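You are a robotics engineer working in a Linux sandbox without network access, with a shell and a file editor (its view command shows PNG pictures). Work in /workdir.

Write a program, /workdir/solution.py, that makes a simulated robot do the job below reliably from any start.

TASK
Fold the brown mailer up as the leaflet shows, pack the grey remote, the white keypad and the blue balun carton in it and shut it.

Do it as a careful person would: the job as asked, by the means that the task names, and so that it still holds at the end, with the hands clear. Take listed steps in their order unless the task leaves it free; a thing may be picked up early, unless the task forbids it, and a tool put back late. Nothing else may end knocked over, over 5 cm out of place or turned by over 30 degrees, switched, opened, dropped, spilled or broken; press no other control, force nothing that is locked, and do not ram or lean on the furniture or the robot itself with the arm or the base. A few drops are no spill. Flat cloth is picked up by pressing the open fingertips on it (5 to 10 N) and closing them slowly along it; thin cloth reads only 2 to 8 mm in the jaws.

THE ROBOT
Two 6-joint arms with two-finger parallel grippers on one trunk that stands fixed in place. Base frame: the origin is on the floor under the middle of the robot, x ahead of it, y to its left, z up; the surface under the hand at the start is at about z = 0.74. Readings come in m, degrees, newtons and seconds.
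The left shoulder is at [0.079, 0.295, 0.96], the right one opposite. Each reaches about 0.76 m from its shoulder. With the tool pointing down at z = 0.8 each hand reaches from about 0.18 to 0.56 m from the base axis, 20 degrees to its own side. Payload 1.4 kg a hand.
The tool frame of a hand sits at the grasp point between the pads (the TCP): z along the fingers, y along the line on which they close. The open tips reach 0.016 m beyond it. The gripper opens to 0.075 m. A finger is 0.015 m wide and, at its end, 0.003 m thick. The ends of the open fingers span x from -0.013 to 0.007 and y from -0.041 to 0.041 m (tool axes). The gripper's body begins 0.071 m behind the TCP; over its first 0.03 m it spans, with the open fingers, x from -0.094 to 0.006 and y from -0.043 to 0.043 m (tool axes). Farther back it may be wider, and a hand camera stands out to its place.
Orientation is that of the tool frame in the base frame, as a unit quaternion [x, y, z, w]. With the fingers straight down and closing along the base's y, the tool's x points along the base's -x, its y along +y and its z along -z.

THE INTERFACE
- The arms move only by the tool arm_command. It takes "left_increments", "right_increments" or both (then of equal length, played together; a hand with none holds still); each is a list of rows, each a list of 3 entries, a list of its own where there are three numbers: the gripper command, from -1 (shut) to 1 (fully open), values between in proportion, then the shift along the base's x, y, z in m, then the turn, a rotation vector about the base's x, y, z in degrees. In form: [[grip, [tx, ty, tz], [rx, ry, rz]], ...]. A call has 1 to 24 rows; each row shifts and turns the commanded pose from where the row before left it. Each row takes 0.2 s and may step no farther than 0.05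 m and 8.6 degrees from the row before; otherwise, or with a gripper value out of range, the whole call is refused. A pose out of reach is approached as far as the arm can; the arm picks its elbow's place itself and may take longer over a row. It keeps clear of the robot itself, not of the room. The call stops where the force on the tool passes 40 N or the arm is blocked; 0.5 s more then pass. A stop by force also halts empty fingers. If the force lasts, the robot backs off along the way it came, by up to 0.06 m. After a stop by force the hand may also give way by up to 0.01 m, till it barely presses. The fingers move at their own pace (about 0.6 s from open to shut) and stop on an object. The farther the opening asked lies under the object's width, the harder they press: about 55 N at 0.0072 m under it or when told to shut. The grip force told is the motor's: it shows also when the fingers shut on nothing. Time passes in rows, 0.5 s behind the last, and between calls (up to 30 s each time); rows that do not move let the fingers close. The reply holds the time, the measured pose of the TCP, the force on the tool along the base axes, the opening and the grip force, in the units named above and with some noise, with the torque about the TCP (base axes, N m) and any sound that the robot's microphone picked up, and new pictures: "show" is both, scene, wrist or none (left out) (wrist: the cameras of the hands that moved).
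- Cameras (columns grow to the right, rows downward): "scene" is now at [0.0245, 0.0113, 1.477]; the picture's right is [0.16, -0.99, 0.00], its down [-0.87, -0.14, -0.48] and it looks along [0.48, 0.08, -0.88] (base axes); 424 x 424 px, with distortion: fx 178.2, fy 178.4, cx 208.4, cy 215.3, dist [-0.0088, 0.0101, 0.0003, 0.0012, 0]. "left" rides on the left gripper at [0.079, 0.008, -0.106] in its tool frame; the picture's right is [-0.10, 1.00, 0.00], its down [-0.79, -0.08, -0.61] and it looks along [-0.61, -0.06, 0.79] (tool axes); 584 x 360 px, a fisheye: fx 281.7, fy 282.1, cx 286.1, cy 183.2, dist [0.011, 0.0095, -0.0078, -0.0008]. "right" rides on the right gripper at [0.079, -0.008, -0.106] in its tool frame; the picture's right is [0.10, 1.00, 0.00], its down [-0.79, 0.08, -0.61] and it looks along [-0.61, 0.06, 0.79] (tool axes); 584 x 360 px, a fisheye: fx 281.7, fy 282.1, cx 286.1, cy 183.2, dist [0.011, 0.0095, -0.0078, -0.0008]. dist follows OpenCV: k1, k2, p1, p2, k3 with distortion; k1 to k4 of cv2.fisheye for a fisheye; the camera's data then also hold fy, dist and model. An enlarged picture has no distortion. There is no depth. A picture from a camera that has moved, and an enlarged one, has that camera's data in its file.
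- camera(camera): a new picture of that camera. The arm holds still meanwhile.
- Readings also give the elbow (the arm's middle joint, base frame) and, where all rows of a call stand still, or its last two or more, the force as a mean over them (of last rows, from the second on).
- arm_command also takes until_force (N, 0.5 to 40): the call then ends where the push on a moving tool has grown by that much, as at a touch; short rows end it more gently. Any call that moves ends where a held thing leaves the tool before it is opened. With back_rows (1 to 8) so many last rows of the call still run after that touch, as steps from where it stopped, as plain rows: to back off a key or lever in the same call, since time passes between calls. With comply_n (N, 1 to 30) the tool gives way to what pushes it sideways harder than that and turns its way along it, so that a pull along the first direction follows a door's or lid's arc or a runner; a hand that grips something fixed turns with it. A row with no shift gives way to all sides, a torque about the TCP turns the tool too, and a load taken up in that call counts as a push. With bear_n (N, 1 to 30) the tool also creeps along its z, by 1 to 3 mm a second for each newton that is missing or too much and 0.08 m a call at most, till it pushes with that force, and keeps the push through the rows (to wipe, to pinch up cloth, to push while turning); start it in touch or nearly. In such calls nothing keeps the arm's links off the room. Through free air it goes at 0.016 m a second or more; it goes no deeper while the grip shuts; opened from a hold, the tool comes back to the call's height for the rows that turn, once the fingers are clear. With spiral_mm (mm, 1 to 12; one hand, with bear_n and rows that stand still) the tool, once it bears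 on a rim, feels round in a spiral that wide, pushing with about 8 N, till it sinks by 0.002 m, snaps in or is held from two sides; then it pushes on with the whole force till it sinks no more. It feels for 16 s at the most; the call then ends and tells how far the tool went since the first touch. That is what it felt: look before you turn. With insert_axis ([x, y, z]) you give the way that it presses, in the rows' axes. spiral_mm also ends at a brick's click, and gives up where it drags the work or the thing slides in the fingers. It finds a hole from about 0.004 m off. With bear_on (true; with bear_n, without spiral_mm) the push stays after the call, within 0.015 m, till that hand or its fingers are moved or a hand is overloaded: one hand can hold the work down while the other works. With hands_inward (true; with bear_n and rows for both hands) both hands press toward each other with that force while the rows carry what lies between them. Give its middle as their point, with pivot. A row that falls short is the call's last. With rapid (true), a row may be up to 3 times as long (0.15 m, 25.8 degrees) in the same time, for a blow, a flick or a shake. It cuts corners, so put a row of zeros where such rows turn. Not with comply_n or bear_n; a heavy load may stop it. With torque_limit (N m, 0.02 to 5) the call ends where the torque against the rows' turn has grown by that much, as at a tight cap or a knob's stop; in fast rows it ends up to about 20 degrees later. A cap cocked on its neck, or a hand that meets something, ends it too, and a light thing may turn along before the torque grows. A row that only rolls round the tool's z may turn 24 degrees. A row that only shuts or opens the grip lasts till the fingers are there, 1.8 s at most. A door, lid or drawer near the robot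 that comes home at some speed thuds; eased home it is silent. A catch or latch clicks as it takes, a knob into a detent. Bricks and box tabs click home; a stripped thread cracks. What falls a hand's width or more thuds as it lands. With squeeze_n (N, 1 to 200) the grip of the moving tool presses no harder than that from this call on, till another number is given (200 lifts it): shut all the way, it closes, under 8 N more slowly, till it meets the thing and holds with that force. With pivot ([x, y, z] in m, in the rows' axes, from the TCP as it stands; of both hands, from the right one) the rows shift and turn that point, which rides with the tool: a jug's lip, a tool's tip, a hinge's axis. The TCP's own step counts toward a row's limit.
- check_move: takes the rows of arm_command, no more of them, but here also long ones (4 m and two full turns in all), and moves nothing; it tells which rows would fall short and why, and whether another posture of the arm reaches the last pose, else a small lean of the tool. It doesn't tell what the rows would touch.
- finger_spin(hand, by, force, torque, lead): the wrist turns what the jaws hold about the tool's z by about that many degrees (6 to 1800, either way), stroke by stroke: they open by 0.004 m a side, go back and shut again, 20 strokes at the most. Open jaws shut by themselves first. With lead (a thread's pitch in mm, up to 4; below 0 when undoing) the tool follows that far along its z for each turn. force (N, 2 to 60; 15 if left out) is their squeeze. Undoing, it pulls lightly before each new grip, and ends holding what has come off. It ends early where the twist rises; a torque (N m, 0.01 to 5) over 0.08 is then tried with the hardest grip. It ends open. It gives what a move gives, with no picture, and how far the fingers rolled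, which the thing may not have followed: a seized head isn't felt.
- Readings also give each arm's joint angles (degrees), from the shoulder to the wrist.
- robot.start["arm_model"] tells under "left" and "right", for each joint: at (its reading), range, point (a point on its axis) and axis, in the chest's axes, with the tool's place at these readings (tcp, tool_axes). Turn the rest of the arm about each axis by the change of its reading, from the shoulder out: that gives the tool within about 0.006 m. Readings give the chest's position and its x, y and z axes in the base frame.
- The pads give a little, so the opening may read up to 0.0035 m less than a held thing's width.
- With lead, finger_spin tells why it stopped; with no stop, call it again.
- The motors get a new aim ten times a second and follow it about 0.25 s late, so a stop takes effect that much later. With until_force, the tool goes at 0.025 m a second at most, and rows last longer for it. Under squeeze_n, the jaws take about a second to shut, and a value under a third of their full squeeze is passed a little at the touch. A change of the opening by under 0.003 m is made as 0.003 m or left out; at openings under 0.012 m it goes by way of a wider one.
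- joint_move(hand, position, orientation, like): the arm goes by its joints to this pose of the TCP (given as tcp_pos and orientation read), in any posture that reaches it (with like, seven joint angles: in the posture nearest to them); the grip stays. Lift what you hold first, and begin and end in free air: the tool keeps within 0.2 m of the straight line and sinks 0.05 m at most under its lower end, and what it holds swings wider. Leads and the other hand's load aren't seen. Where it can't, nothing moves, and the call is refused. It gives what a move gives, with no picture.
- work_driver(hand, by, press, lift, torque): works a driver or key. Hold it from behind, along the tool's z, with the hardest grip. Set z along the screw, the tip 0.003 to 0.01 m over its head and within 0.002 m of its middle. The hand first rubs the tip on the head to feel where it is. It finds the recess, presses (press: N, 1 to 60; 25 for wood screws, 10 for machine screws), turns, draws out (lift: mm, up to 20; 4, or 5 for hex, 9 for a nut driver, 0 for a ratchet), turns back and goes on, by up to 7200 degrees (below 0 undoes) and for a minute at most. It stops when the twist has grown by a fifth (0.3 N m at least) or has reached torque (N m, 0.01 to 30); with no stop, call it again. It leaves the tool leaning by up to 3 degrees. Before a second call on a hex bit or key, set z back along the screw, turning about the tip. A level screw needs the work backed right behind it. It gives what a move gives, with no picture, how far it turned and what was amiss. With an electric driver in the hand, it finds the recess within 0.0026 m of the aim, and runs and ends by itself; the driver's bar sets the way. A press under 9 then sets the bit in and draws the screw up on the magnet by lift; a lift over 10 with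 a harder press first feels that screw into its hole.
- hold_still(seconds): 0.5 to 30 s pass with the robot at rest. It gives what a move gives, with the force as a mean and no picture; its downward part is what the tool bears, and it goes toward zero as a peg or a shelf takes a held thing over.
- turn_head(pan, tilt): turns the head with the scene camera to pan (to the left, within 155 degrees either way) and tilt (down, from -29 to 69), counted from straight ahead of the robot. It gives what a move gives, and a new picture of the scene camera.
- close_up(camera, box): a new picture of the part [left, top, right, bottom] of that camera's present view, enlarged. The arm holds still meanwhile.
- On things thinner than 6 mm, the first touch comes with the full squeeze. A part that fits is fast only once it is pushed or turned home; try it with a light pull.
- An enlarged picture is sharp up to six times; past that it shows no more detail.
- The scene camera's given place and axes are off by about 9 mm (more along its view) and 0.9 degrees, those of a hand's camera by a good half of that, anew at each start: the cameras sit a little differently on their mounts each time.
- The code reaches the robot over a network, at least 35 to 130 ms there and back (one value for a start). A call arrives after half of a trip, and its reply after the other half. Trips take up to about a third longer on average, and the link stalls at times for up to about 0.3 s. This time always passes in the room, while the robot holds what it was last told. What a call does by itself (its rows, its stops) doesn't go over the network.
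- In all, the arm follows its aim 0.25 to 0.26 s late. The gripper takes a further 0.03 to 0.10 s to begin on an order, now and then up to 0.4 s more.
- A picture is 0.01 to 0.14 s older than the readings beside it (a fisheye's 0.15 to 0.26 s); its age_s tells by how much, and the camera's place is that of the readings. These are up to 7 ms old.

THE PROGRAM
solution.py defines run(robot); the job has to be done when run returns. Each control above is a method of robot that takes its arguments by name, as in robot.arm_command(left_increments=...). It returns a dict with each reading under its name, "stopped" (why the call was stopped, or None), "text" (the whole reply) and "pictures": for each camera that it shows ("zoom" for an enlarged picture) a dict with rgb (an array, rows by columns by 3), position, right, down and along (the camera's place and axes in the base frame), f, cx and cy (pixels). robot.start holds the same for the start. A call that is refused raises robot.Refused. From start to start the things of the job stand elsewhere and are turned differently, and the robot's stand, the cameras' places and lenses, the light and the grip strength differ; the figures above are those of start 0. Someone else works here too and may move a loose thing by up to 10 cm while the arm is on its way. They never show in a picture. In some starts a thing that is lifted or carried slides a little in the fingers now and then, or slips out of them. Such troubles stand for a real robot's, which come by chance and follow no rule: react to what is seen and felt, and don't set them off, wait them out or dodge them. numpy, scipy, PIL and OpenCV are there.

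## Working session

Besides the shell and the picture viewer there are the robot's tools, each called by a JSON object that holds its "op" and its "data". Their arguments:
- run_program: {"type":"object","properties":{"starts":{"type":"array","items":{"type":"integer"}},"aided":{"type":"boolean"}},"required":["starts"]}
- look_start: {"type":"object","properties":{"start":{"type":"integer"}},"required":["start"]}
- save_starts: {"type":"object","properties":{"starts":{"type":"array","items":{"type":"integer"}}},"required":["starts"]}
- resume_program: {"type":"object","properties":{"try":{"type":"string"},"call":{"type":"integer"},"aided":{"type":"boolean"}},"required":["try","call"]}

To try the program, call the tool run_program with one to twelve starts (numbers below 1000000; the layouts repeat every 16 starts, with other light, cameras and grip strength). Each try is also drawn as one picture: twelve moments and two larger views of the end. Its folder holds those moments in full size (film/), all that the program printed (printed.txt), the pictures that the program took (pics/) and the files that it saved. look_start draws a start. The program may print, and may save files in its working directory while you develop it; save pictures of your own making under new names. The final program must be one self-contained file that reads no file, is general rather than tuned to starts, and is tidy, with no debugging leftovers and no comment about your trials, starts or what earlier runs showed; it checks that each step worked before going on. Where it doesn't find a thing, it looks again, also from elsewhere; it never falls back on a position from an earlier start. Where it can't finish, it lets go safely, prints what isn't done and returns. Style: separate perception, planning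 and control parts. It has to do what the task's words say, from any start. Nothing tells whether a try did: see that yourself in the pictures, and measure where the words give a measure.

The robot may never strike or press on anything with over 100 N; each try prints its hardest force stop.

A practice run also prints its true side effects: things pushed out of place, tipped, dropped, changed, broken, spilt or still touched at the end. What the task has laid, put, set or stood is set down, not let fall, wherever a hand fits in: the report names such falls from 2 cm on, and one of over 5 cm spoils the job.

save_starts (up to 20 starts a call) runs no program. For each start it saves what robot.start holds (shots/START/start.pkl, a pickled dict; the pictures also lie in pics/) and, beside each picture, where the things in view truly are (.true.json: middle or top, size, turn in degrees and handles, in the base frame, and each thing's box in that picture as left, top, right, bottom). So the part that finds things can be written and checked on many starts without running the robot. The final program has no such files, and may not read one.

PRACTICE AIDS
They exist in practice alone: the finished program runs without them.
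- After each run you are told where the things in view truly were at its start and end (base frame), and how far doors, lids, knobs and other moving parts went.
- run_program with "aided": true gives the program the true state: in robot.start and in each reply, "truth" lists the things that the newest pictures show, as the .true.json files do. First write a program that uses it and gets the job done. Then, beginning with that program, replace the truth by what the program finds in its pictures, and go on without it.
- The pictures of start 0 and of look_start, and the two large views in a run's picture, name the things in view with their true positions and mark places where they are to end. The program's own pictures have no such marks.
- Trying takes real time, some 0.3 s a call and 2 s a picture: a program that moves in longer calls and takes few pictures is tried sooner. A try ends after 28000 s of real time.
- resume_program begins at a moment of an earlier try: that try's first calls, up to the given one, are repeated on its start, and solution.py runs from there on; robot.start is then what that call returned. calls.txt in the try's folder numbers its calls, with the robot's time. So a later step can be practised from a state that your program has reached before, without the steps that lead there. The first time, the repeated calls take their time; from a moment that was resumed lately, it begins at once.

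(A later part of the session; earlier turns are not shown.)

```bash
cd /workdir; cat src/c1_vision.py src/c4_tracker.py src/c5_eyes.py
```

```text
# ---------------------------------------------------------------------------
# Perception: pictures and edges
# ---------------------------------------------------------------------------

def rows_unit(v):
    return v / (np.linalg.norm(v, axis=-1, keepdims=True) + 1e-9)


def rows_dot(a, b):
    return (a * b).sum(-1)


def sample(image, pixels):
    """Values of an image at any array of pixel positions; NaN outside it."""
    flat = np.asarray(pixels, np.float32).reshape(-1, 2)
    block = np.zeros((-(-len(flat) // 1024) * 1024 or 1024, 2), np.float32)
    block[:len(flat)] = flat
    values = cv2.remap(image, block.reshape(-1, 1024, 2), None, cv2.INTER_LINEAR, borderValue=np.nan)
    return values.reshape(-1)[:len(flat)].reshape(np.shape(pixels)[:-1])


def given_camera(picture):
    axes = np.column_stack([picture[k] for k in ('right', 'down', 'along')]).astype(float)
    return Pose(Rotation.from_matrix(axes).as_matrix(), 1000 * np.array(picture['position']))


class View:
    """A picture with its lens and the camera's place (axes: right, down, along). Balls mark what the arms hide."""

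    def __init__(self, picture, camera=None, balls=()):
        self.rgb = np.asarray(picture['rgb'])
        self.camera = camera or given_camera(picture)
        self.focus = vec(picture['f'], picture.get('fy', picture['f']))
        self.centre = vec(picture['cx'], picture['cy'])
        self.fisheye = picture.get('model') == 'fisheye'
        self.distortion = np.array(picture.get('dist', np.zeros(5)), float)
        smooth = np.log(cv2.GaussianBlur(self.rgb.astype(np.float32), (0, 0), 0.7) + 8)
        self.redness = smooth[..., 0] - smooth[..., 1]
        self.yellowness = smooth[..., 1] - smooth[..., 2]
        self.light = smooth.mean(-1)
        self.grey = cv2.GaussianBlur(self.rgb.astype(np.float32).mean(-1), (0, 0), 0.7)
        self.hidden = self._behind(balls)
        dark = self.light < np.percentile(self.light, 80) - 1.15
        self.card_redness = np.where(dark | self.hidden, np.float32(np.nan), self.redness)

    def _behind(self, balls):
        mask, angles = np.zeros(self.light.shape, np.uint8), np.arange(0, 360, 20)
        for *middle, radius in balls:
            sight = vec(*middle) - self.camera.p
            if sight @ self.camera.R[:, 2] > radius + 10:
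                across = unit(np.cross(sight, self.camera.R[:, 1]))
                ring = middle + radius * (np.outer(cos(angles), across) + np.outer(sin(angles), np.cross(unit(sight), across)))
                cv2.fillConvexPoly(mask, np.clip(self.pixels(ring), -9999, 9999).astype(np.int32), 1)
        return mask > 0

    def pixels(self, points, camera=None):
        x, y, z = np.moveaxis((camera or self.camera).inverse()(points), -1, 0)
        k = self.distortion
        if self.fisheye:
            r = np.hypot(x, y) + 1e-9
            t = np.arctan2(r, z)
            scale = np.minimum(t, 1.6) * (1 + np.polyval([k[3], k[2], k[1], k[0], 0], np.minimum(t, 1.3) ** 2)) / r
            a, b = x * scale, y * scale
        else:
            a, b = x / np.maximum(z, 1), y / np.maximum(z, 1)
            r2 = a * a + b * b
            scale = 1 + r2 * (k[0] + r2 * (k[1] + r2 * k[4]))
            a, b = (a * scale + 2 * k[2] * a * b + k[3] * (r2 + 2 * a * a),
                    b * scale + 2 * k[3] * a * b + k[2] * (r2 + 2 * b * b))
        return np.stack([a, b], -1) * self.focus + self.centre

    def normals(self, points, directions, camera=None):
        """Pixels of edge points and the unit directions in the picture across those edges."""
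        pixels = self.pixels(points, camera)
        return pixels, rows_unit(self.pixels(points + directions, camera) - pixels)


def find_edges(image, pixels, normals, reach, least, signed=True):
    """Looks along each normal for the steepest drop. Gives its offset in pixels and its steepness (0: none)."""
    steps = np.arange(-reach - 1.5, reach + 1.6, 0.5)
    profile = sample(image, pixels[:, None] + steps[:, None] * normals[:, None])
    drop = (profile[:, :-4] - profile[:, 4:]) / 2
    drop, steps = np.nan_to_num(drop if signed else np.abs(drop)), steps[2:-2]
    best = 1 + (drop * (1 - 0.4 * (steps / reach) ** 2))[:, 1:-1].argmax(1)
    before, peak, after = (drop[np.arange(len(best)), best + k] for k in (-1, 0, 1))
    shift = 0.25 * (before - after) / np.minimum(before - 2 * peak + after, -1e-6)
    return steps[best] + np.clip(shift, -0.5, 0.5), np.where((peak > least) & (before > 0) & (after > 0), peak, 0.0)


def solve(residuals, guess, spread, rounds=3, soft=1.0, start=None):
    """Robust least squares for parameters expected within spread of a guess. Gives them and their uncertainty."""
    guess, spread = np.asarray(guess, float), np.asarray(spread, float)
    x = guess.copy() if start is None else np.array(start, float)
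    now = residuals(x)
    slopes = np.column_stack([(residuals(x + 0.02 * step) - now) / 0.02 for step in np.eye(len(x))])
    for _ in range(rounds):
        weights = 1 / (1 + (now / soft) ** 2)
        curvature = slopes.T @ (weights[:, None] * slopes) + np.diag(spread ** -2.0)
        x = x - np.linalg.solve(curvature, slopes.T @ (weights * now) + (x - guess) / spread ** 2)
        now = residuals(x)
    return x, np.sqrt(np.diag(np.linalg.inv(curvature)))


# ---------------------------------------------------------------------------
# Perception: the mailer's edges as a camera sees them
# ---------------------------------------------------------------------------

PANEL_NAMES = list(PANELS)


def make_rim(spacing=5.0):
    """Points along every panel's outline: panel number, place and direction of the outline."""
    rim = []
    for number, (_, _, _, outline) in enumerate(PANELS.values()):
        for a, b in zip(outline, np.roll(outline, -1, 0)):
            count = max(1, round(norm(b - a) / spacing))
            rim += [(number, *(a + (b - a) * (k + 0.5) / count), CARD / 2, *unit(b - a), 0) for k in range(count)]
    rim = np.array(rim)
    return rim[:, 0].astype(int), rim[:, 1:4], rim[:, 4:7]


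RIM_PANEL, RIM_POINT, RIM_TANGENT = make_rim()
PANEL_BOUNDS = [ConvexHull(outline).equations for _, _, _, outline in PANELS.values()]


def panel_depths(frames, eye, points):
    """For each panel and each sight line through a point: how far behind the point it meets the panel, or NaN."""
    depths = []
    for frame, bounds in zip(frames.values(), PANEL_BOUNDS):
        back = frame.inverse()
        origin, ray = back(eye), back(points) - back(eye)
        t = (CARD / 2 - origin[2]) / np.where(np.abs(ray[:, 2]) < 1e-6, 1e-6, ray[:, 2])
        inside = ((origin[:2] + t[:, None] * ray[:, :2]) @ bounds[:, :2].T + bounds[:, 2]).max(1) < 0.3
        depths.append(np.where(inside & (t > 0), (t - 1) * np.linalg.norm(ray, axis=1), np.nan))
    return np.array(depths)


class Rim:
    """The edge points of the mailer that are in sight from eye; skyline marks those with no card behind them."""

    def __init__(self, frames, eye):
        R = np.array([f.R for f in frames.values()])[RIM_PANEL]
        self.panel, self.local = RIM_PANEL, RIM_POINT
        tangent, normal = np.einsum('nij,nj->ni', R, RIM_TANGENT), R[:, :, 2]
        sight = rows_unit(self.points(frames) - eye)
        across = rows_unit(np.cross(tangent, sight))
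        across *= np.sign(rows_dot(across, np.cross(tangent, normal)))[:, None]
        self.local = RIM_POINT + np.outer(np.sign(rows_dot(across, normal)), UP * CARD / 2)
        points = self.points(frames)
        own = np.arange(len(frames))[:, None] == RIM_PANEL
        hidden = ((panel_depths(frames, eye, points) < -5) & ~own).any(0)
        beside = np.fmin(panel_depths(frames, eye, points + 1.5 * across), panel_depths(frames, eye, points + 4 * across))
        keep = ~hidden & ~(beside < 12).any(0) & (np.abs(rows_dot(tangent, sight)) < 0.95)
        self.panel, self.local, self.across = RIM_PANEL[keep], self.local[keep], across[keep]
        self.skyline = np.isnan(beside).all(0)[keep]
        self.length = np.sqrt(1 - rows_dot(tangent, sight)[keep] ** 2)
        self.cut = (rows_dot(np.cross(tangent, normal), -sight) > 0.3)[keep]

    def points(self, frames):
        R, p = np.array([f.R for f in frames.values()]), np.array([f.p for f in frames.values()])
        return np.einsum('nij,nj->ni', R[self.panel], self.local) + p[self.panel]


def outline_match(view, points, across, camera, reach):
    """Pairs outline points with edges of card colour. Gives the paired points' numbers, pixels and normals."""
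    pixels, normals = view.normals(points, across, camera)
    offsets, strength = find_edges(view.card_redness, pixels, normals, reach, 0.012)
    found = np.flatnonzero(strength)
    return found, (pixels + offsets[:, None] * normals)[found], normals[found]


def locate_camera(view, place, doubt=8.0):
    """Where a camera truly is, from the flat blank at place. Also gives the blank's points and their pixels."""
    frames = panel_frames(place, {})
    rim = Rim(frames, view.camera.p)
    points, across = rim.points(frames)[rim.skyline], rim.across[rim.skyline]
    pan = np.arange(-doubt, doubt + 0.1, 1.0)
    trials = [nudged(view.camera, (0, 0, 0, a, b, c)) for a in pan for b in pan for c in pan[::2]]
    band = np.stack([points[::3] - 6 * across[::3], points[::3] + 6 * across[::3]])
    seen = sample(view.card_redness, np.array([view.pixels(band, camera) for camera in trials]))
    camera = trials[np.nansum(np.clip(seen[:, 0] - seen[:, 1], -0.1, 0.1), 1).argmax()]
    for reach in (12, 8, 5, 3, 3):
        found, pixels, normals = outline_match(view, points, across, camera, reach)
        change, _ = solve(lambda x: rows_dot(view.pixels(points[found], nudged(camera, x)) - pixels, normals),
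                          np.zeros(6), (10, 10, 10, 3, 3, 3), soft=reach / 4)
        camera = nudged(camera, change)
    good = np.abs(rows_dot(view.pixels(points[found], camera) - pixels, normals)) < 1.5
    return camera, (place.inverse()(points[found][good]), pixels[good], normals[good])


# ---------------------------------------------------------------------------
# Perception: the place and the folds of the mailer
# ---------------------------------------------------------------------------

FOLD_NAMES = PANEL_NAMES[1:]


class Tracker:
    """Fits the mailer to a picture: by colour against the table, and by the dark lines of its edges against itself."""

    def __init__(self, view):
        self.view = view
        closed = cv2.morphologyEx(view.light, cv2.MORPH_CLOSE, cv2.getStructuringElement(cv2.MORPH_ELLIPSE, (9, 9)))
        slope = np.hypot(*np.gradient(view.light))
        lines = cv2.GaussianBlur(closed - view.light + 1.5 * slope, (0, 0), 1.0)
        self.lines = np.where(view.hidden, np.float32(np.nan), lines)

    def _colour_step(self, points, across, width):
        inside, outside = (sample(self.view.card_redness, self.view.pixels(points + k * width * across)) for k in (-1, 1))
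        return ramp(inside - outside, 0.03, 0.09)

    def evidence(self, place, folds):
        """How far the picture bears out each visible piece of edge, from 0 to 1, and the weights of the pieces."""
        frames = panel_frames(place, folds)
        rim = Rim(frames, self.view.camera.p)
        points = rim.points(frames)
        line = np.max([sample(self.lines, self.view.pixels(points - k * rim.across)) for k in (0, 2)], 0)
        borne = np.where(rim.skyline, self._colour_step(points, rim.across, 3.5), ramp(line, 0.05, np.where(rim.cut, 0.3, 0.15)))
        return np.nan_to_num(borne), rim.length * np.isfinite(borne) * np.where(rim.skyline | rim.cut, 1, 0.5)

    def score(self, place, folds):
        borne, weights = self.evidence(place, folds)
        return (borne - 0.45) @ weights

    def search(self, place, folds, stride, count):
        """The shift and turn on the table that lays the outline best on the picture."""
        frames = panel_frames(place, folds)
        rim = Rim(frames, self.view.camera.p)
        some = np.flatnonzero(rim.skyline)[::2]
        points, across = rim.points(frames)[some] - place.p, rim.across[some]
        steps = np.arange(-count, count + 1) * stride
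        shifts = np.array([(x, y, 0) for x in steps for y in steps])
        fits = []
        for R in (turn_z(a / 3) for a in steps):
            borne = self._colour_step(points @ R.T + place.p + shifts[:, None], across @ R.T, 0.8 * stride)
            total = np.nansum(borne - 0.3, 1)
            fits.append((total.max(), Pose(R @ place.R, place.p + shifts[total.argmax()])))
        return max(fits, key=lambda fit: fit[0])[1]

    def scan(self, place, folds, name, low, high):
        """The angle of one fold that the picture bears out best; where it shows nothing, the present one."""
        angles = np.r_[folds[name], np.arange(low, high + 1, 4.0)]
        return angles[np.argmax([self.score(place, {**folds, name: a}) - 0.02 * abs(a - folds[name]) for a in angles])]

    def refine(self, place, folds, reach):
        view, frames = self.view, panel_frames(place, folds)
        rim = Rim(frames, view.camera.p)
        pixels, normals = view.normals(rim.points(frames), rim.across)
        scale = view.focus[0] / norm(place.p - view.camera.p)
        offsets, strength = find_edges(view.card_redness, pixels, normals, reach * scale, 0.012)
        steps = np.arange(-reach - 1.5, reach - 1.4, 0.5) * scale
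        profile = np.nan_to_num(sample(self.lines, pixels[:, None] + steps[:, None] * normals[:, None]))
        peak = profile.argmax(1)
        lined = (profile.max(1) > 0.12) & (peak > 0) & (peak < len(steps) - 1) & rim.cut
        weights = rim.length * np.where(rim.skyline, strength > 0, 0.6 * lined) / scale
        edges = pixels + np.where(rim.skyline, offsets, steps[peak] + 1.5 * scale)[:, None] * normals

        def unpack(x):
            return nudged(place, x[:6]), {name: folds[name] + change for name, change in zip(FOLD_NAMES, x[6:])}

        def residuals(x):
            return weights * rows_dot(view.pixels(rim.points(panel_frames(*unpack(x)))) - edges, normals)

        level = np.r_[0, 0, TABLE_Z - place.p[2], turn_vector(place.R.T @ turn_z(place.yaw))[:2], np.zeros(1 + len(FOLD_NAMES))]
        spread = np.r_[5, 5, 0.1, 0.15, 0.15, 2, np.full(len(FOLD_NAMES), 1.5)]
        return unpack(solve(residuals, level, spread, soft=reach / 3, start=np.zeros(len(level)))[0])

    def fit(self, place, guesses, ranges, far=False):
        """Place, folds and the share of edges that the picture bears out, from the best of some guessed sets of folds.
        The folds named in ranges may lie anywhere in them."""
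        fits = []
        for folds in guesses:
            at = self.search(place, folds, 8, 15) if far else place
            at = self.search(at, folds, 4, 6)
            for reach in (7, 4):
                for name, (low, high) in ranges.items():
                    folds = {**folds, name: self.scan(at, folds, name, low, high)}
                at, folds = self.refine(*self.refine(at, folds, reach), 3)
            borne, weights = self.evidence(at, folds)
            fits.append((at, folds, borne @ weights / max(weights.sum(), 30)))
        return max(fits, key=lambda fit: fit[2])


def lid_angle(view, place):
    """Of a lid that is shut or nearly so: the angle at which its bright face ends toward the front, or None."""
    angles = np.arange(62.0, 104.0)
    edges = np.array([[LID_HINGE + (x, 0, 0) + LID_LENGTH * spoke(a) + CARD / 2 * spoke(a - 90) for x in range(-70, 71, 4)] for a in angles])
    light = np.percentile(sample(view.light, view.pixels(place(edges))), 65, axis=1)
    darker = np.flatnonzero(light < np.maximum.accumulate(light) - 0.18)
    return angles[darker[0]] if len(darker) else None


# ---------------------------------------------------------------------------
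# Perception: what is known of the scene
# ---------------------------------------------------------------------------

class Setback(Exception):
    """A step did not go as planned."""


WHOLE_TABLE = np.array([(300, 540, TABLE_Z), (300, -640, TABLE_Z), (800, 0, TABLE_Z)])


class Eyes:
    """Takes the pictures and keeps what they last showed of the mailer, the items and the table."""

    def __init__(self, robot, arms):
        self.robot, self.arms = robot, arms
        self.mounts = {s: arms.read_tool(s).inverse() @ given_camera(robot.start['pictures'][HAND_NAME[s]]) for s in SIDES}
        self.head, self.correction = None, Pose()
        self.place, self.folds, self.set_folds = None, dict.fromkeys(FOLD_NAMES, 0.0), {}
        self.items, self.plan, self.free = {}, None, None

    def turn_head(self, pan=0, tilt=60):
        self.head = View(self.robot.turn_head(pan=pan, tilt=tilt)['pictures']['scene'])

    def _balls(self, side, margin):
        return arm_balls(side, self.arms.tool(side), self.arms.gap(side)) + (0, 0, 0, margin)

    def scene_view(self, points, margin):
        """An enlarged picture of the head's camera that takes in these points and a margin round them."""
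        camera, size = self.head.camera @ self.correction, self.head.light.shape[0]
        pixels = self.head.pixels(points, camera)
        half = np.ptp(pixels, axis=0).max() / 2 + margin * self.head.focus[0] / norm(points.mean(0) - camera.p)
        half = np.clip(half, size / 13, size / 2 - 1)
        middle = np.clip((pixels.min(0) + pixels.max(0)) / 2, half, size - 1 - half)
        picture = self.robot.close_up(camera='scene', box=[int(v) for v in (*(middle - half), *(middle + half))])['pictures']['zoom']
        return View(picture, given_camera(picture) @ self.correction, np.vstack([self._balls(s, 8) for s in SIDES]))

    def hand_view(self, side):
        self.arms.wait(1.0)
        picture = self.robot.camera(camera=HAND_NAME[side])['pictures'][HAND_NAME[side]]
        return View(picture, self.arms.tool(side) @ self.mounts[side], self._balls(side, -3)[:2 * len(FINGER_BALLS)])

    def find_blank(self):
        place = find_blank(self.scene_view(WHOLE_TABLE, 0))
        if place is None:
            raise Setback('the flat mailer is not to be seen')
        self.place = place
        self.look()

    def look(self, *outcomes, loose=None):
        """Fits the mailer to a new picture. Outcomes are folds that may have come about; loose ones have a range."""
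        guesses = [{**self.folds, **outcome, **self.set_folds} for outcome in outcomes or [{}]]
        corners = np.vstack([mailer_corners(self.place, folds) for folds in guesses])
        for far in (False, True):
            view = self.scene_view(corners, 150 if far else 40)
            place, folds, quality = Tracker(view).fit(self.place, guesses, loose or {}, far)
            if quality > 0.62:
                self.place, self.folds = flat_pose(*place.p[:2], place.yaw), {**folds, **self.set_folds}
                return view
        raise Setback('the mailer does not look as it should')

    def look_at_lid(self):
        """From above, a shut lid and one that has come up a little have much the same outline, so its edge is sought too."""
        edge = lid_angle(self.look({'lid': 90.0, 'tuck': 88.0}), self.place) or 0
        if edge > 87:
            self.folds['lid'] = 90.0
        else:
            self.look({'lid': 55.0, 'tuck': 58.0}, {'lid': 50.0, 'tuck': 85.0}, {'lid': 33.0, 'tuck': 75.0}, {'lid': np.clip(edge, 65, 80), 'tuck': 88.0})

    def settle_folds(self, folds):
        """Notes folds that are locked from now on."""
        self.set_folds.update(folds)
        self.folds.update(folds)

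    def calibrate(self, sightings):
        """Works out the errors of arms and cameras from the hands' views (side, read tool, view) of the flat blank."""
        for side in SIDES:
            self.mounts[side] = locate_mount([view for s, _, view in sightings if s == side], self.mounts[side])
        matched = []
        for side, tool, view in sightings:
            view.camera = self.arms.errors[side].true(tool) @ self.mounts[side]
            matched.append((side, tool, view, locate_camera(view, self.place)[1]))
        before, view = self.place, self.look()
        if norm(self.place.p - before.p) > 3 or abs(wrap(self.place.yaw - before.yaw)) > 1:
            raise Setback('the mailer was moved while the hands looked at it')
        errors, place, misfit = fit_arms(matched, self.mounts, self.place)
        if misfit > 1.0:
            raise Setback('the pictures of the hands do not agree')
        self.correction = self.correction @ view.camera.inverse() @ locate_camera(view, place)[0]
        self.place = place
        return errors

    def _note_item(self, item, place):
        if place is not None:
            on_blank = not self.set_folds and self.folds['front'] < 20 and on_card(self.place.inverse()(place.p[None]))
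            self.items[item] = flat_pose(*place.p[:2], place.yaw, TABLE_Z + CARD * on_blank)
        return place is not None

    def find_items(self, items):
        """Looks over the whole table for these items, and then closely at each. Gives the view of the table."""
        view = self.scene_view(WHOLE_TABLE, 0)
        for item in items:
            self.items.pop(item, None)
            near = rough_place(view, item)
            if not self._note_item(item, find_item(self.scene_view(near[None], 150), item, near)):
                self._note_item(item, find_item(view, item, near))
        return view

    def survey(self):
        self.plan, self.free = free_table(self.find_items(ITEMS), self.items)

    def item_below(self, side, item):
        """Looks with a hand's camera for an item near where it was seen."""
        return self._note_item(item, find_item(self.hand_view(side), item, self.items[item].p))

    def obstacles(self):
        points = [mailer_points(self.place, self.folds)]
        points += [place(footprint(item) + ITEM_HEIGHT * UP) for item, place in self.items.items()]
        return np.vstack(points + [fence_points(self.plan, self.free)])
```

```bash
cd /workdir; cat src/c2_calibration.py src/c3_table.py; cat dev/wrap.py dev/mk.sh dev/sub.py
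```

```text
# ---------------------------------------------------------------------------
# Perception: calibration of the hands and cameras on the flat blank
# ---------------------------------------------------------------------------

def finger_outline():
    """Points on the open fingers' outline as their camera sees it, and directions that lead off the fingers."""
    outer = zip((11, 6, 0, -8, -16, -24, -32, -40, -48), (3.6, 4.4, 5.5, 6.9, 9.2, 12.6, 15.9, 19.2, 22.5))
    inner = zip((12, 6, 0, -8, -16, -24, -32), (-6.2, -11.7, -16.9, -22.2, -27.4, -32.6, -37.9))
    one = [((6, OPEN / 2 + y, z), (0, 0.3, -1), (0, 1, 0)) for z, y in outer]
    one += [((x, OPEN / 2, z), (-0.87, 0, -1), (0, -1, 0)) for z, x in inner]
    one += [((6, OPEN / 2 + 1.2, 14.5), (0, 1, 0), (0, 0, 1))]
    return np.concatenate([np.array(one), np.array(one) * (1, -1, 1)]).transpose(1, 0, 2)


def locate_mount(views, nominal):
    """Where a hand camera truly sits in its tool frame, from the fingers in its pictures."""
    view, darkness = views[0], -np.mean([v.grey for v in views], 0)
    points, tangents, outward = finger_outline()
    change = np.zeros(6)
    for reach in (20, 12, 6, 3, 3):
        camera = nudged(nominal, change)
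        pixels, along = view.normals(points, tangents, camera)
        normals = along[:, ::-1] * (1, -1)
        normals *= np.sign(rows_dot(normals, view.pixels(points + outward, camera) - pixels))[:, None]
        offsets, strength = find_edges(darkness, pixels, normals, reach, 5)
        edges = pixels + offsets[:, None] * normals
        change, _ = solve(lambda x: (strength > 0) * rows_dot(view.pixels(points, nudged(nominal, x)) - edges, normals) / 0.4,
                          np.zeros(6), (3.2, 3.2, 6, 0.35, 0.35, 0.35), soft=reach, start=change)
    return nudged(nominal, change)


def fit_arms(sightings, mounts, place):
    """Fits both arms' errors and the blank's place to sightings (side, read tool, view, matched blank edges)."""
    def unpack(x):
        chest, arms = Pose(None, (0, 0, 960)), {}
        for side, own in zip(SIDES, x[9:].reshape(2, 12)):
            joint = Pose(None, shoulder(side))
            stand = nudged(chest, x[3:9]) @ chest.inverse() @ nudged(joint, own[6:]) @ joint.inverse()
            arms[side] = ArmErrors(side, own[:6], stand)
        return arms, place @ flat_pose(*x[:3], z=0)

    def residuals(x):
        arms, blank = unpack(x)
        return np.concatenate([
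            rows_dot(view.pixels(blank(points), arms[side].true(tool) @ mounts[side]) - pixels, normals) / 3
            for side, tool, view, (points, pixels, normals) in sightings])

    arm = (1, 1, 1, 2.5, 2.5, 2.5, 3, 3, 2, 0.35, 0.35, 0.35)
    spread = np.r_[30, 30, 3, 4, 4, 4, 0.6, 0.6, 0.6, arm, arm]
    x = np.zeros(len(spread))
    for soft in (30, 2):
        x, _ = solve(residuals, np.zeros(len(spread)), spread, soft=soft, start=x)
    return (*unpack(x), 3 * np.median(np.abs(residuals(x))))


# ---------------------------------------------------------------------------
# Perception: the table from above
# ---------------------------------------------------------------------------

def ramp(values, zero, one):
    return np.clip((values - zero) / (one - zero), 0, 1)


class Plan:
    """A picture laid out on a level plane, rows along x and columns along y. Its colours are relative to the bare top's."""

    def __init__(self, view, low, high, height, cell):
        self.low, self.height, self.cell = np.array(low, float), height, cell
        self.xy = np.stack(np.meshgrid(*(np.arange(a, b, cell) for a, b in zip(low, high)), indexing='ij'), -1).astype(float)
        pixels = view.pixels(np.dstack([self.xy, np.full(self.xy.shape[:2], TABLE_Z + height)]))
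        redness, yellowness, light, self.green = (sample(np.where(view.hidden, np.float32(np.nan), layer), pixels) for layer in (
            view.redness, view.yellowness, view.light, view.rgb[..., 1].astype(np.float32)))
        top = light > np.nanpercentile(light, 75) - 0.5
        top &= yellowness < np.percentile(yellowness[top], 35) + 0.07
        self.redness, self.yellowness, self.light = (layer - np.median(layer[top]) for layer in (redness, yellowness, light))

    def cells(self, points):
        return tuple(np.clip(np.round((points[..., k] - self.low[k]) / self.cell), 0, self.xy.shape[k] - 1).astype(int) for k in (0, 1))

    def backdrop(self, layer):
        """A layer without the small things in it."""
        coarse = np.clip(100 * np.nan_to_num(layer) + 128.5, 0, 255).astype(np.uint8)
        return (cv2.medianBlur(coarse, 2 * int(60 / self.cell) + 1) - 128.0) / 100

    def disc(self, radius):
        return cv2.getStructuringElement(cv2.MORPH_ELLIPSE, (2 * int(radius / self.cell) + 1,) * 2)

    def stencil(self, outlines, margin):
        """Outlines about the origin, filled, as a square picture."""
        half = int((max(np.abs(outline[:, :2]).max() for outline in outlines) + margin) / self.cell) + 1
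        picture = np.zeros((8 * half + 4,) * 2, np.uint8)
        for outline in outlines:
            corners = 4 * (outline[:, 1::-1] / self.cell + half) + 1.5
            cv2.fillPoly(picture, [np.round(16 * corners).astype(np.int32)], 255, shift=4)
        return cv2.resize(picture, (2 * half + 1,) * 2, interpolation=cv2.INTER_AREA).astype(np.float32) / 255

    def best_fit(self, likeness, clutter, outlines_at, yaws, band):
        """The place where a shape holds most likeness and has least clutter round it, and that contrast, up to 1."""
        seen, fits = np.isfinite(self.light).astype(np.float32), []
        for yaw in yaws:
            inside = self.stencil(outlines_at(yaw), band)
            shares = [cv2.filter2D(np.nan_to_num(layer).astype(np.float32), -1, part, borderType=cv2.BORDER_CONSTANT)
                      / np.maximum(cv2.filter2D(seen, -1, part, borderType=cv2.BORDER_CONSTANT), 0.8 * part.sum())
                      for layer, part in ((likeness, inside), (clutter, cv2.dilate(inside, self.disc(band)) - inside))]
            contrast = shares[0] - shares[1]
            cell = np.unravel_index(contrast.argmax(), contrast.shape)
            fits.append((flat_pose(*self.xy[cell], yaw), float(contrast[cell])))
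        return max(fits, key=lambda fit: fit[1])


def table_plan(view, height):
    return Plan(view, (170, -660), (860, 580), height, 4)


def find_blank(view):
    """The flat blank, anywhere on the table, or None."""
    plan = table_plan(view, CARD)
    card = ramp(plan.redness + plan.yellowness, 0.08, 0.2) * (plan.light > -0.9)
    place, contrast = plan.best_fit(card, card, lambda yaw: blank_outlines(flat_pose(0, 0, yaw)), range(0, 360, 4), 20)
    return place if contrast > 0.45 else None


def item_likeness(plan, item):
    """How much each cell looks like a part of this item, and like anything but table or card. No item is tan."""
    foreign = ramp(np.minimum(plan.backdrop(plan.yellowness), 0) - plan.yellowness, 0.03, 0.09)
    weight, size = np.nan_to_num(foreign), (2 * int(22 / plan.cell) + 1,) * 2
    blue, bright = (cv2.blur(weight * mask, size) / (cv2.blur(weight, size) + 0.02)
                    for mask in (plan.redness < -0.2, plan.light - plan.backdrop(plan.light) > -0.15))
    shade = {'remote': ramp(blue, 0.35, 0.2) * ramp(bright, 0.5, 0.25),
             'keypad': ramp(blue, 0.15, 0.03) * ramp(bright, 0.3, 0.6),
             'balun carton': ramp(blue, 0.12, 0.3)}
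    return foreign * shade[item], np.maximum(foreign, ramp(plan.yellowness, -0.07, -0.12))


def fit_item(view, plan, item, about, yaws):
    sides = (about - view.camera.p) * ITEM_HEIGHT / 2 / (view.camera.p[2] - TABLE_Z - plan.height)

    def silhouette(yaw):
        corners = item_corners(item) @ turn_z(yaw).T
        corners = np.vstack([corners + sides, corners - sides])
        return [corners[ConvexHull(corners[:, :2]).vertices]]
    return plan.best_fit(*item_likeness(plan, item), silhouette, yaws, 3 * plan.cell + 4)


def rough_place(view, item):
    """The point of the table that looks most like an item."""
    return fit_item(view, table_plan(view, ITEM_HEIGHT / 2), item, view.camera.p, range(0, 180, 10))[0].p


def find_item(view, item, near, level=0.0):
    """An item that lies near a point, at some level above the table, or None. Its x runs along its length."""
    plan = Plan(view, near[:2] - 170, near[:2] + 170, level + ITEM_HEIGHT / 2, 2)
    place, _ = fit_item(view, plan, item, near, range(0, 180, 10))
    place, contrast = fit_item(view, plan, item, place.p, place.yaw + np.arange(-7, 8))
    return place if contrast > 0.6 else None


def free_table(view, items):
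    """The table's plan and the cells of its top that hold nothing but the mailer and the items (name: place)."""
    plan = table_plan(view, 0)
    free = ((plan.yellowness > -0.055) | (plan.green > 250) & (plan.yellowness > -0.09)) & (plan.light > -0.8)
    for item, place in items.items():
        local = np.abs(place.inverse()(np.dstack([plan.xy, np.full(free.shape, TABLE_Z)]))[..., :2])
        free |= (local < np.array(ITEMS[item]) / 2 + 18).all(-1) & (plan.backdrop(plan.light) > -0.6)
    free = cv2.morphologyEx(cv2.medianBlur(free.astype(np.uint8), 3), cv2.MORPH_OPEN, plan.disc(12))
    _, labels, sizes, _ = cv2.connectedComponentsWithStats(free)
    return plan, labels == 1 + sizes[1:, cv2.CC_STAT_AREA].argmax()
import traceback as _tb, base64 as _b64, zlib as _zl, time as _time
def _short(n): return n if isinstance(n,str) else {'front ear':'fear','back ear':'bear'}.get(n[0],n[0])+'RL'[n[1]<0]
_TN={'remote':'grey remote','keypad':'white keypad','balun carton':'blue balun carton'}
def _fmt(a):
    if isinstance(a,Pose): return '(%.0f,%.0f,%.0f)'%(a.p[0],a.p[1],a.yaw)
    if isinstance(a,float): return '%.0f'%a
    return '' if isinstance(a,(dict,list)) else str(a)
def _moved(c,name):
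    f=getattr(c,name)
    def g(self,*a,**k):
        n0=R_.n
        try: out=f(self,*a,**k)
        except Setback as e: dbg('>',name,*map(_fmt,a),'#%d-%d'%(n0,R_.n),'SETBACK',str(e)[:110]); raise
        if R_.n>n0: dbg('>',name,*map(_fmt,a),'#%d-%d t%.0f'%(n0,R_.n,R_.t),_fmt(out) if isinstance(out,(bool,np.bool_)) else '')
        return out
    setattr(c,name,g)
for _n in [n for n in vars(Hands) if n[0]!='_' and n not in ('poses','room','go','rest','release','stand_aside','carry')]: _moved(Hands,_n)
_fit=Tracker.fit; _LOOKS=[]
def _fit2(self,place,guesses,ranges,far=False):
    P,f,q=_fit(self,place,guesses,ranges,far); t=R_.truth.get('brown mailer'); s=''
    names=[k for k in FOLD_NAMES if k in ranges or any(abs(g[k]-f[k])>6 for g in guesses) or (_short(k) in R_.fresh and abs(R_.ang[_short(k)]-f[k])>7)]
    if t:
        T=R_.box()
        if 'gauge' in _G and _G['gauge'] is not None: e=(_G['gauge']@T).inverse()@P; s='err %.0f,%.0f,%.1f'%(e.p[0],e.p[1],e.yaw)+(' tilt%d'%t['tilt'] if t['tilt']>1 else '')
    dbg('  look #%d'%R_.n,'FAR' if far else '',_fmt(P),'q%.2f'%q,s,' '.join('%s=%.0f'%(_short(k),f[k])+('/%.0f%s'%(R_.ang[_short(k)],'' if _short(k) in R_.fresh else '?') if _short(k) in R_.ang else '') for k in names))
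    v=self.view; _LOOKS.append(dict(n=R_.n,png=cv2.imencode('.png',v.rgb)[1],cam=(v.camera.R,v.camera.p),f=v.focus,c=v.centre,hidden=np.packbits(v.hidden),place=(place.R,place.p),guesses=guesses,ranges=ranges,far=far,out=(P.R,P.p,f,q),
        truth=t and _G.get('gauge') and ((_G['gauge']@T).R,(_G['gauge']@T).p),ang=dict(R_.ang),fresh=set(R_.fresh)))
    return P,f,q
Tracker.fit=_fit2; _G={}
_cal=Eyes.calibrate
def _cal2(self,s):
    out=_cal(self,s)
    if R_.truth: _G['gauge']=self.place@R_.box().inverse(); dbg('gauge',self.place.p-R_.box().p,_G['gauge'].yaw)
    return out
Eyes.calibrate=_cal2
_note=Eyes._note_item
def _note2(self,item,place):
    t=R_.truth.get(_TN[item]); s=''
    if t and place and _G.get('gauge'): T=_G['gauge']@flat_pose(1000*t['centre'][0],1000*t['centre'][1],t['yaw']+90); e=T.inverse()@place; s='err %.0f,%.0f,%.0f'%(e.p[0],e.p[1],wrap(e.yaw,180))
    old=self.__dict__.setdefault('_said',{}).get(item)
    if not place or not old or norm(old.p-place.p)>3: dbg('  item #%d'%R_.n,item,_fmt(place),s)
    self._said[item]=place
    return _note(self,item,place)
Eyes._note_item=_note2
class _P(_pickle.Pickler):
    def persistent_id(s,o): return 'robot' if o is R_ else None
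    def reducer_override(s,o):
        return (_make,(type(o).__name__,),o.__dict__) if type(o).__name__ in _CLS else NotImplemented
_CLS=('Pose','Arms','Eyes','Hands','Job','View','Plan','ArmErrors')
def _dump(o):
    if o is R_: return ('@robot',)
    if type(o).__name__ in _CLS:
        if id(o) in _seen: return ('@ref',id(o))
        _seen.add(id(o)); d=dict(o.__dict__)
        if isinstance(o,View): d={k:(np.zeros(v.shape[:2],bool) if k=='light' else v) for k,v in d.items() if k in('camera','focus','centre','fisheye','distortion','light')}
        if isinstance(o,Plan): d={k:(np.zeros(v.shape,bool) if k=='light' else v) for k,v in d.items() if k in('low','cell','xy','height','light')}
        if isinstance(o,Arms): d['reading']={k:v for k,v in d['reading'].items() if k not in('pictures','truth','text','arm_model')}
        return ('@obj',type(o).__name__,id(o),_dump(d))
    if isinstance(o,dict): return {k:_dump(v) for k,v in o.items()}
    if isinstance(o,(list,tuple)): return type(o)(_dump(v) for v in o)
    return o
def _load(o,memo):
    if isinstance(o,tuple) and o and isinstance(o[0],str) and o[0][:1]=='@':
        if o[0]=='@robot': return R_
        if o[0]=='@ref': return memo[o[1]]
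        x=memo[o[2]]=object.__new__(globals()[o[1]]); x.__dict__.update(_load(o[3],memo)); return x
    if isinstance(o,dict): return {k:_load(v,memo) for k,v in o.items()}
    if isinstance(o,(list,tuple)): return type(o)(_load(v,memo) for v in o)
    return o
def _save(job,k):
    global _seen; _seen=set()
    open('state_%d.b64'%R_.n,'wb').write(_b64.b64encode(_zl.compress(_pickle.dumps(_dump((k,job,_G,R_.n,R_.truth,R_.ang))))))
_insist=Job.insist
def _insist2(self,what,done,*a,**k):
    if not done(): _save(self,_G['k']); dbg('--',what,'#%d'%R_.n)
    return _insist(self,what,done,*a,**k)
Job.insist=_insist2
_print=print
def print(*a): dbg('PRINT',*a)
def run(robot):
    global R_,r,A
    R_=r=Rec(robot,STATE is None); k=0; t0=_time.process_time()
    try:
        if STATE:
            k,job,g,R_.n,tr,an=_load(_pickle.loads(_zl.decompress(_b64.b64decode(STATE))),{}); _G.update(g); R_.truth={**tr,**R_.truth}; R_.ang={**an,**R_.ang}
        else: job=Job(R_)
        A=job.arms
        if 'body' in globals(): return body(job)
        for i,(name,step) in list(enumerate(job.steps()))[k:UPTO]:
            _G['k']=i; step()
        _save(job,UPTO); dbg('DONE #%d t%.0f cpu%.0f'%(R_.n,R_.t,_time.process_time()-t0)); _print('DONE')
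    except Unfinished as e: dbg('UNFINISHED',e); _print('UNFINISHED',e); job.hands.withdraw()
    except Exception: dbg(_tb.format_exc()[-900:]); _print('CRASH')
    finally: R_.save(); _pickle.dump(_LOOKS,open('looks.pkl','wb'))
#!/bin/bash
# mk.sh UPTO [statefile|-] [extra files]
cd /workdir; U=${1:-99}; S=${2:--}; shift; shift
( cat src/*.py dev/rec.py dev/wrap.py; echo "UPTO=$U"; if [ "$S" = - ]; then echo "STATE=None"; else echo "STATE='$(cat $S)'"; fi; [ $# -gt 0 ] && cat "$@" ) > solution.py; python3 -m py_compile solution.py
import glob
def sub(a,b,n=1):
    hits=[p for p in sorted(glob.glob('/workdir/src/*.py')) if a in open(p).read()]
    assert len(hits)==1,(hits,a[:80]); t=open(hits[0]).read(); assert n==0 or t.count(a)==n,(t.count(a),a[:80]); open(hits[0],'w').write(t.replace(a,b))
def swap(start,end,new):
    """replace from start up to (not including) end"""
    hits=[p for p in sorted(glob.glob('/workdir/src/*.py')) if start in open(p).read()]
    assert len(hits)==1,(hits,start); t=open(hits[0]).read(); assert t.count(start)==1,start; i=t.index(start); j=t.index(end,i+len(start)) if end else len(t); open(hits[0],'w').write(t[:i]+new+t[j:])
```

```bash
cd /workdir; cat dev/lk.py dev/vb.py dev/s.py; cat dev/rec.py | head -80; nproc
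```

```text
exec(open('/workdir/dev/vb.py').read())
def short(n): return n if isinstance(n,str) else {'front ear':'fear','back ear':'bear'}.get(n[0],n[0])+'RL'[n[1]<0]
def rundir(n): return sorted(glob.glob('/workdir/runs/%s*'%n))[0]
def looks(n): return pickle.load(open(rundir(n)+'/looks.pkl','rb'))
def recs(n): return pickle.load(open(rundir(n)+'/rec.pkl','rb'))
def viewof(L):
    rgb=cv2.imdecode(L['png'],1); R,p=L['cam']
    v=View(dict(rgb=rgb,f=L['f'][0],fy=L['f'][1],cx=L['c'][0],cy=L['c'][1]),Pose(R,p))
    v.hidden=np.unpackbits(L['hidden'])[:rgb.shape[0]*rgb.shape[1]].reshape(rgb.shape[:2])>0; v.card_redness[v.hidden]=np.nan
    return v
def state(n,k):
    import base64,zlib
    src=open('/workdir/dev/wrap.py').read(); g=globals(); g['R_']=None; exec(src[src.index('def _load'):src.index('def _save')],g)
    return _load(pickle.loads(zlib.decompress(base64.b64decode(open(rundir(n)+'/state_%d.b64'%k).read()))),{})
if __name__=='__main__' and len(sys.argv)>2 and sys.argv[0].endswith('lk.py'):
    ims=[]
    for a in sys.argv[1:]:
        if '_' in a: run_=a; continue
        L=[L for L in looks(run_) if L['n']==int(a.rstrip('r'))][0]; v=viewof(L); R,p,f,q=L['out']
        ims.append(v.rgb[:,:,::-1].copy() if a[-1]=='r' else overlay(v,panel_frames(Pose(R,p),f),scale=1))
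    montage(ims,3)
import pickle,glob,sys,time,json
for f in sorted(glob.glob('/workdir/src/*.py')): exec(compile(open(f).read(),f,'exec'))
np.set_printoptions(precision=2,suppress=True,linewidth=200)
def overlay(view,frames,camera=None,scale=2):
    camera=camera or view.camera; im=cv2.resize(view.rgb[:,:,::-1],None,fx=scale,fy=scale,interpolation=cv2.INTER_CUBIC).copy()
    rim=Rim(frames,camera.p)
    for (u,v),s in zip((view.pixels(rim.points(frames),camera)+0.5)*scale-0.5,rim.skyline):
        if abs(u)<5000 and abs(v)<5000: cv2.circle(im,(int(u*8),int(v*8)),8,(255,0,0) if s else (0,160,0),-1,cv2.LINE_AA,3)
    return im
def montage(ims,cols,path='/workdir/pics/m.png'):
    H=max(i.shape[0] for i in ims);W=max(i.shape[1] for i in ims); M=np.zeros((H*(-(-len(ims)//cols)),W*min(cols,len(ims)),3),np.uint8)
    for k,im in enumerate(ims): M[k//cols*H:k//cols*H+im.shape[0],k%cols*W:k%cols*W+im.shape[1]]=im
    cv2.imwrite(path,M)
def toolof(r,s):
    n=HAND_NAME[s]; return Pose(Rotation.from_quat(r[n+'_orientation']).as_matrix(),1000*np.array(r[n+'_tcp_pos']))
import sys,glob,re
pat=sys.argv[1] if len(sys.argv)>1 else sorted(glob.glob('/workdir/runs/*'))[-1].split('/')[-1][:3]
for d in sorted(glob.glob('/workdir/runs/%s*'%pat),key=lambda d:int(d.split('start')[-1])):
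    try: t=open(d+'/log.txt').read().splitlines()
    except OSError: continue
    out=[];blocks=[]
    for l in t:
        if l.startswith('-- '): blocks.append([l])
        elif blocks: blocks[-1].append(l)
    for b in blocks:
        acts=[l.split()[1] for l in b if l.startswith('> ')]; rep={a:acts.count(a) for a in acts if acts.count(a)>(2 if a=='press' else 1) and a not in('pinch_wall','shift_mailer')}
        sb=[l.split('SETBACK')[1][:60] if 'SETBACK' in l else l[15:90] for l in b if 'SETBACK' in l or (l.startswith('PRINT') and not any('SETBACK' in m for m in b))]
        qs=[float(x) for l in b for x in re.findall(r' q(\d\.\d+)',l)]; es=[max(abs(float(x)),abs(float(y))) for l in b if 'look' in l for x,y in re.findall(r'err (-?\d+),(-?\d+)',l)]
        ro=[int(y)-int(x) for l in b if 'roll_side' in l for x,y in re.findall(r'#(\d+)-(\d+)',l)]
        fs=[l[7:60] for l in b if 'STOP' in l and 'held thing' not in l]; miss=[l.split()[1] for l in b if l.startswith('  item') and 'None' in l]
        s=' '.join(['%s*%d'%kv for kv in rep.items()]+['!'+x.strip() for x in sb+fs]+(['q%.2f'%min(qs)] if qs and min(qs)<0.7 else [])+(['e%d'%max(es)] if es and max(es)>4 else [])+['roll%d'%x for x in ro if x>30]+(['miss%d'%len(miss)] if miss else []))
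        if s: out.append('[%s: %s]'%(b[0][3:].replace(' out of the way',' stow').replace('the ',''),s))
    print(d.split('/')[-1],' '.join(out),'=>',t[-1][:100] if not t[-1].startswith('>') else t[-2][:100]) if t else 0


import pickle as _pickle
np.set_printoptions(precision=1, suppress=True, linewidth=200)
_LOG = open('log.txt', 'w')
def dbg(*a):
    _LOG.write(' '.join(('%.1f' % x) if isinstance(x, float) else str(x) for x in a) + '\n'); _LOG.flush()
_NAMES = {'front wall': 'front', 'back wall': 'back', 'lid': 'lid', 'tuck flap': 'tuck'}
for _s, _k in (('right', 'R'), ('left', 'L')):
    _NAMES.update({_s + ' front ear': 'fear' + _k, _s + ' back ear': 'bear' + _k, _s + ' outer wall': 'outer' + _k, _s + ' wall top': 'top' + _k, _s + ' inner wall': 'inner' + _k, _s + ' lid wing': 'wing' + _k})
class Rec:
    """dev wrapper: keeps truth, logs stops and saves a record of calls"""
    def __init__(s, robot, fresh=True):
        s._r = robot; s.Refused = robot.Refused; s.truth = {}; s.ang = {}; s.calls = []; s.n = 0; s.t = 0; s.fresh = set()
        s.start = dict(robot.start); s._take('start', {}, robot.start)
    def _take(s, name, kw, r):
        s.t = r.get('time_s', s.t)
        if r.get('truth'): s.fresh = set()
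        for t in r.get('truth', []) or []:
            n = t['name'].replace('brown mailer ', ''); s.truth[n] = t
            if 'now' in t: s.ang[_NAMES.get(n, n)] = t['now']; s.fresh.add(_NAMES.get(n, n))
        if r.get('stopped') and 'until_force' not in kw: dbg('  STOP', s.n, r['stopped'][:90])
        for k, v in r.items():
            if k not in ('text', 'stopped') and (isinstance(v, str) or 'sound' in k) and 'times' not in k and 'stopped in' not in k and 'so far' not in k and k not in ('taken', 'stops so far') and s.__dict__.setdefault('notes', []).append(k) is None and (s.notes.count(k) < 4 or k == 'heard'): dbg('  NOTE', s.n, k, ':', str(v)[:150])
        s.calls.append(dict(n=s.n, name=name, kw=kw, ang=dict(s.ang), fresh=set(s.fresh), box=s.truth.get('brown mailer'),
                            r={k: v for k, v in r.items() if k not in ('pictures', 'text', 'truth', 'arm_model')}, pics=list(r.get('pictures', {}) or {}),
                            items={k: v for k, v in s.truth.items() if k in ('grey remote', 'white keypad', 'blue balun carton')}))
    def __getattr__(s, name):
        f = getattr(s._r, name)
        def call(**kw):
            r = f(**kw); s.n += 1; s._take(name, kw, r); return r
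        return call
    def save(s): _pickle.dump(s.calls, open('rec.pkl', 'wb'))
    def box(s):
        t = s.truth['brown mailer']; B = flat_pose(1000 * t['centre'][0], 1000 * t['centre'][1], t['yaw'])
        return B @ Pose(None, (0, -56.5 * (1 - cos(t['tilt'])), 0))
    def show(s, tag=''):
        t = s.truth.get('brown mailer')
        if t: dbg(tag, '#%d t%.0f' % (s.n, s.t), ' '.join('%s%s=%.0f' % (k, '' if k in s.fresh else '?', v) for k, v in s.ang.items() if abs(v) > 0.9), '| box', int(t['centre'][0] * 1000), int(t['centre'][1] * 1000), t['yaw'], ('tilt %s' % t['tilt']) if t['tilt'] else '')
    def zoom(s, X, half_mm):
        if 'scene' not in s.__dict__: s.scene = s.camera(camera='scene')['pictures']['scene']
        p = s.scene; d = np.array(X) / 1000 - p['position']; z = d @ p['along']
        u, v, h = p['cx'] + p['f'] * (d @ p['right']) / z, p['cy'] + p['f'] * (d @ p['down']) / z, p['f'] * half_mm / 1000 / z
        return s.close_up(camera='scene', box=[int(u - h), int(v - h), int(u + h), int(v + h)])
def side_angles(s, tag=''):
    k='RL'[s<0]; dbg(tag,'#%d'%r.n,'outer',r.ang['outer'+k],'top',r.ang['top'+k],'inner',r.ang['inner'+k],'sum',r.ang['outer'+k]+r.ang['top'+k]+r.ang['inner'+k],'gap',A.gap(s),'F',r.box().R.T@A.force(s),A.reading.get('heard',''))
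2
```

```bash
cd /workdir; cut -c1-170 runs/094_start65/log.txt | head -150
```

```text
-- calibration #0
  look #4  (367,-96,-81) q0.94  front=6/0 back=14/-0? lid=-13/-0? fearR=8/-0 bearR=7/0 outerR=9/-0 outerL=9
  item #6 remote (492,246,94) 
  item #7 keypad (288,-472,52) 
  item #8 balun carton (476,-408,53) 
> look_round #8-46 t68 
  look #47  (366,-96,-81) q0.94  front=8/0 fearR=10/-0 outerR=11/-0
gauge [-3.3  1.6  0. ] -0.3
  item #49 remote (470,230,94) err -1,-3,-1
  item #50 keypad (278,-478,58) err 0,-4,5
  item #51 balun carton (462,-412,55) err -1,0,1
-- the remote out of the way #51
> take -1 remote (0, -15, 15, -30, 30) #51-63 t88 
> put_down (470,324,0) #63-68 t96 
  look #72  (355,-107,-80) q0.95 err -1,-2,0.0 back=5/-0? lid=-6/-0? bearR=-2/0
  item #74 remote (470,324,2) err 2,-0,2
-- the blank in the middle #76
> slide  #76-94 t128 
  look #96  (408,-28,-77) q0.95 err -1,-2,0.3 
> slide  #96-111 t151 
  look #113  (441,14,-71) q0.94 err -1,-2,0.1 
> slide  #113-127 t172 
  look #129  (444,14,-70) q0.94 err -1,-2,0.8 
-- front #129
> press -1 back panel #129-135 t183 
  look #136  (444,14,-70) q0.95 err -1,-2,0.8 
> peel 7 13 #136-145 t199 False
> peel 4 13 #145-155 t219 True
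> reach_under_front #155-162 t228 
> press -1 floor, clear of the front #162-170 t238 
  look #171  (444,15,-68) q0.83 err -1,-2,-0.0 front=15/21 back=17/14 fearR=8/0
> fold_front 1 #171-174 t256 
  look #176  (451,14,-65) q0.93 err -1,-1,0.0 front=72/72 back=16/16 fearR=0/-0? wingL=-8/0
-- back #178
> press 1 floor, clear of the lid #178-184 t275 
  look #185  (450,17,-65) q0.90 err -2,-2,-0.0 
> raise_back #185-194 t300 
  look #196  (452,17,-66) q0.83 err -2,-2,0.0 back=51/46
-- back #196
> press 1 side flap #196-204 t315 
  look #205  (451,17,-67) q0.88 err -2,-0,0.7 
> fold_back #205-213 t342 
  look #215  (452,16,-66) q0.98 err -1,-0,0.9 front=72/72 back=81/81 lid=4/2 wingL=8/6
-- ('back ear', 1) #217
> pinch_wall -1 #217-222 t357 
> shift_mailer -1 (400,-10,-90) #222-223 t359 
  look #224  (407,-10,-90) q0.98 err -0,1,0.5 
> fold_ear 1 back #224-233 t384 
  look #235  (403,-12,-91) q0.98 err 0,-0,0.4 back=71/72 bearR=87/86
-- ('front ear', 1) #235
> fold_ear 1 front #235-241 t409 
  look #243  (404,-11,-91) q0.98 err 0,-0,-0.3 back=72/72 fearR=97/93
-- ('back ear', -1) #243
  look #247  (403,-11,-90) q0.97 err -1,-1,-0.2 front=72/73? fearR=101/93
> pinch_wall 1 #247-255 t431 
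> shift_mailer 1 (400,-10,-90) #255-256 t432 
  look #257  (401,-10,-90) q0.97 err -0,-1,0.0 fearR=101/93
> fold_ear -1 back #257-263 t454 
  look #265  (400,-9,-90) q0.96 err -1,-1,0.6 back=72/71 fearR=101/93 bearL=87/86
-- ('front ear', -1) #265
> fold_ear -1 front #265-271 t480 
  look #273  (401,-9,-90) q0.96 err 0,-2,0.4 back=72/72 fearR=101/93 fearL=90/90
-- back #273
> straighten_back -1 97 #273-279 t503 
  look #281  (401,-8,-90) q0.96 err -0,-2,0.5 back=81/81 fearR=101/93
-- outer #281
> raise_side -1 #281-290 t527 
  look #292  (399,-13,-92) q0.94 err 0,-2,0.6 fearR=101/92 outerL=48/48
-- inner #292
  STOP 304 stopped in row 1 (left hand): the held thing left the tool; the commanded pose is now the 
  STOP 306 stopped in row 1 (left hand): the held thing left the tool; the commanded pose is now the 
  NOTE 322 heard : click, click
> roll_side -1 #292-325 t579 True
  look #327  (407,-11,-92) q0.52 err -0,-2,0.6 back=79/88 fearR=101/92 outerL=90/90 topL=85/90 innerL=93/89
  look #328 FAR (406,-12,-92) q0.96 err 1,-3,0.7 back=84/88 fearR=101/92 outerL=89/90 topL=85/90 innerL=93/89
-- outer #328
  look #332  (408,-12,-92) q0.98 err 0,-1,0.5 front=87/88? fearR=100/92
> pinch_wall -1 #332-339 t600 
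> shift_mailer -1 (400,-10,-90) #339-340 t600 
  look #341  (404,-8,-90) q0.99 err -0,-0,0.0 
> raise_side 1 #341-353 t623 
  look #355  (402,-6,-88) q0.96 err -0,-1,-0.1 outerR=47/89?
-- inner #355
  NOTE 371 heard : click, click
> roll_side 1 #355-381 t662 True
  look #383  (407,-9,-89) q0.99 err 0,-0,0.6 fearR=97/90 outerR=90/90 topR=85/92 innerR=93/88
-- mailer placed #383
> shift_mailer -1 (385,-10,-90) #383-384 t666 
  look #389  (390,-8,-89) q1.00 err 1,-0,0.1 
  item #391 remote None 
  item #391 remote (472,326,5) err 0,-2,5
-- the remote packed #393
> take -1 remote #393-406 t692 
> put_in 0 #406-413 t709 
  look #416  (388,-10,-89) q1.00 err 0,-1,0.4 
-- the keypad packed #419
> take 1 keypad #419-429 t729 
> put_in 1 #429-435 t744 
  look #438  (388,-10,-89) q1.00 err 0,-0,0.4 
-- the balun carton packed #440
  item #443 balun carton (466,-410,53) err -5,2,-1
> take 1 balun carton #440-452 t764 
> put_in 2 #452-458 t778 
  look #461  (388,-10,-89) q1.00 err 0,-0,0.4 
-- tuck #462
> pinch_lid -1 #462-469 t795 
  look #470  (388,-14,-90) q1.00 err 1,-0,0.6 
> fold_tuck 1 #470-484 t820 
  look #489  (391,-16,-90) q1.00 err 0,-0,0.8 lid=5/3? tuck=73/75?
-- ('wing', -1) #489
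> pinch_wall 1 #489-496 t842 
  look #497  (390,-16,-90) q1.00 err 1,-2,0.7 
> fold_wing -1 #497-504 t858 
  look #506  (408,-18,-90) q0.65 err 1,12,0.0 lid=0/-16? wingL=58/59?
> fold_wing -1 #506-513 t878 
  look #515  (407,-16,-90) q0.74 err -1,12,0.3 lid=-2/-11? tuck=69/75? wingL=100/100?
-- ('wing', 1) #515
  look #519  (394,-16,-90) q0.99 err -1,-1,0.2 front=88/89?
> pinch_wall -1 #519-526 t898 
  look #527  (395,-16,-90) q0.97 err -1,-1,0.1 
> fold_wing 1 #527-534 t914 
  look #536  (399,-15,-90) q0.96 err -0,-0,0.5 lid=-3/-10? wingR=85/85?
-- lid #539
  look #540  (398,-16,-90) q0.99 err 0,-1,0.6 
> break_lid 1 #540-551 t950 
  look #553  (408,-15,-88) q1.00 err 0,-0,-0.0 lid=37/30?
-- shut #553
> shut 1 #553-574 t995 
  look #577  (408,-23,-102) q1.00 err 1,-1,0.4 
DONE #577 t1002 cpu53
```

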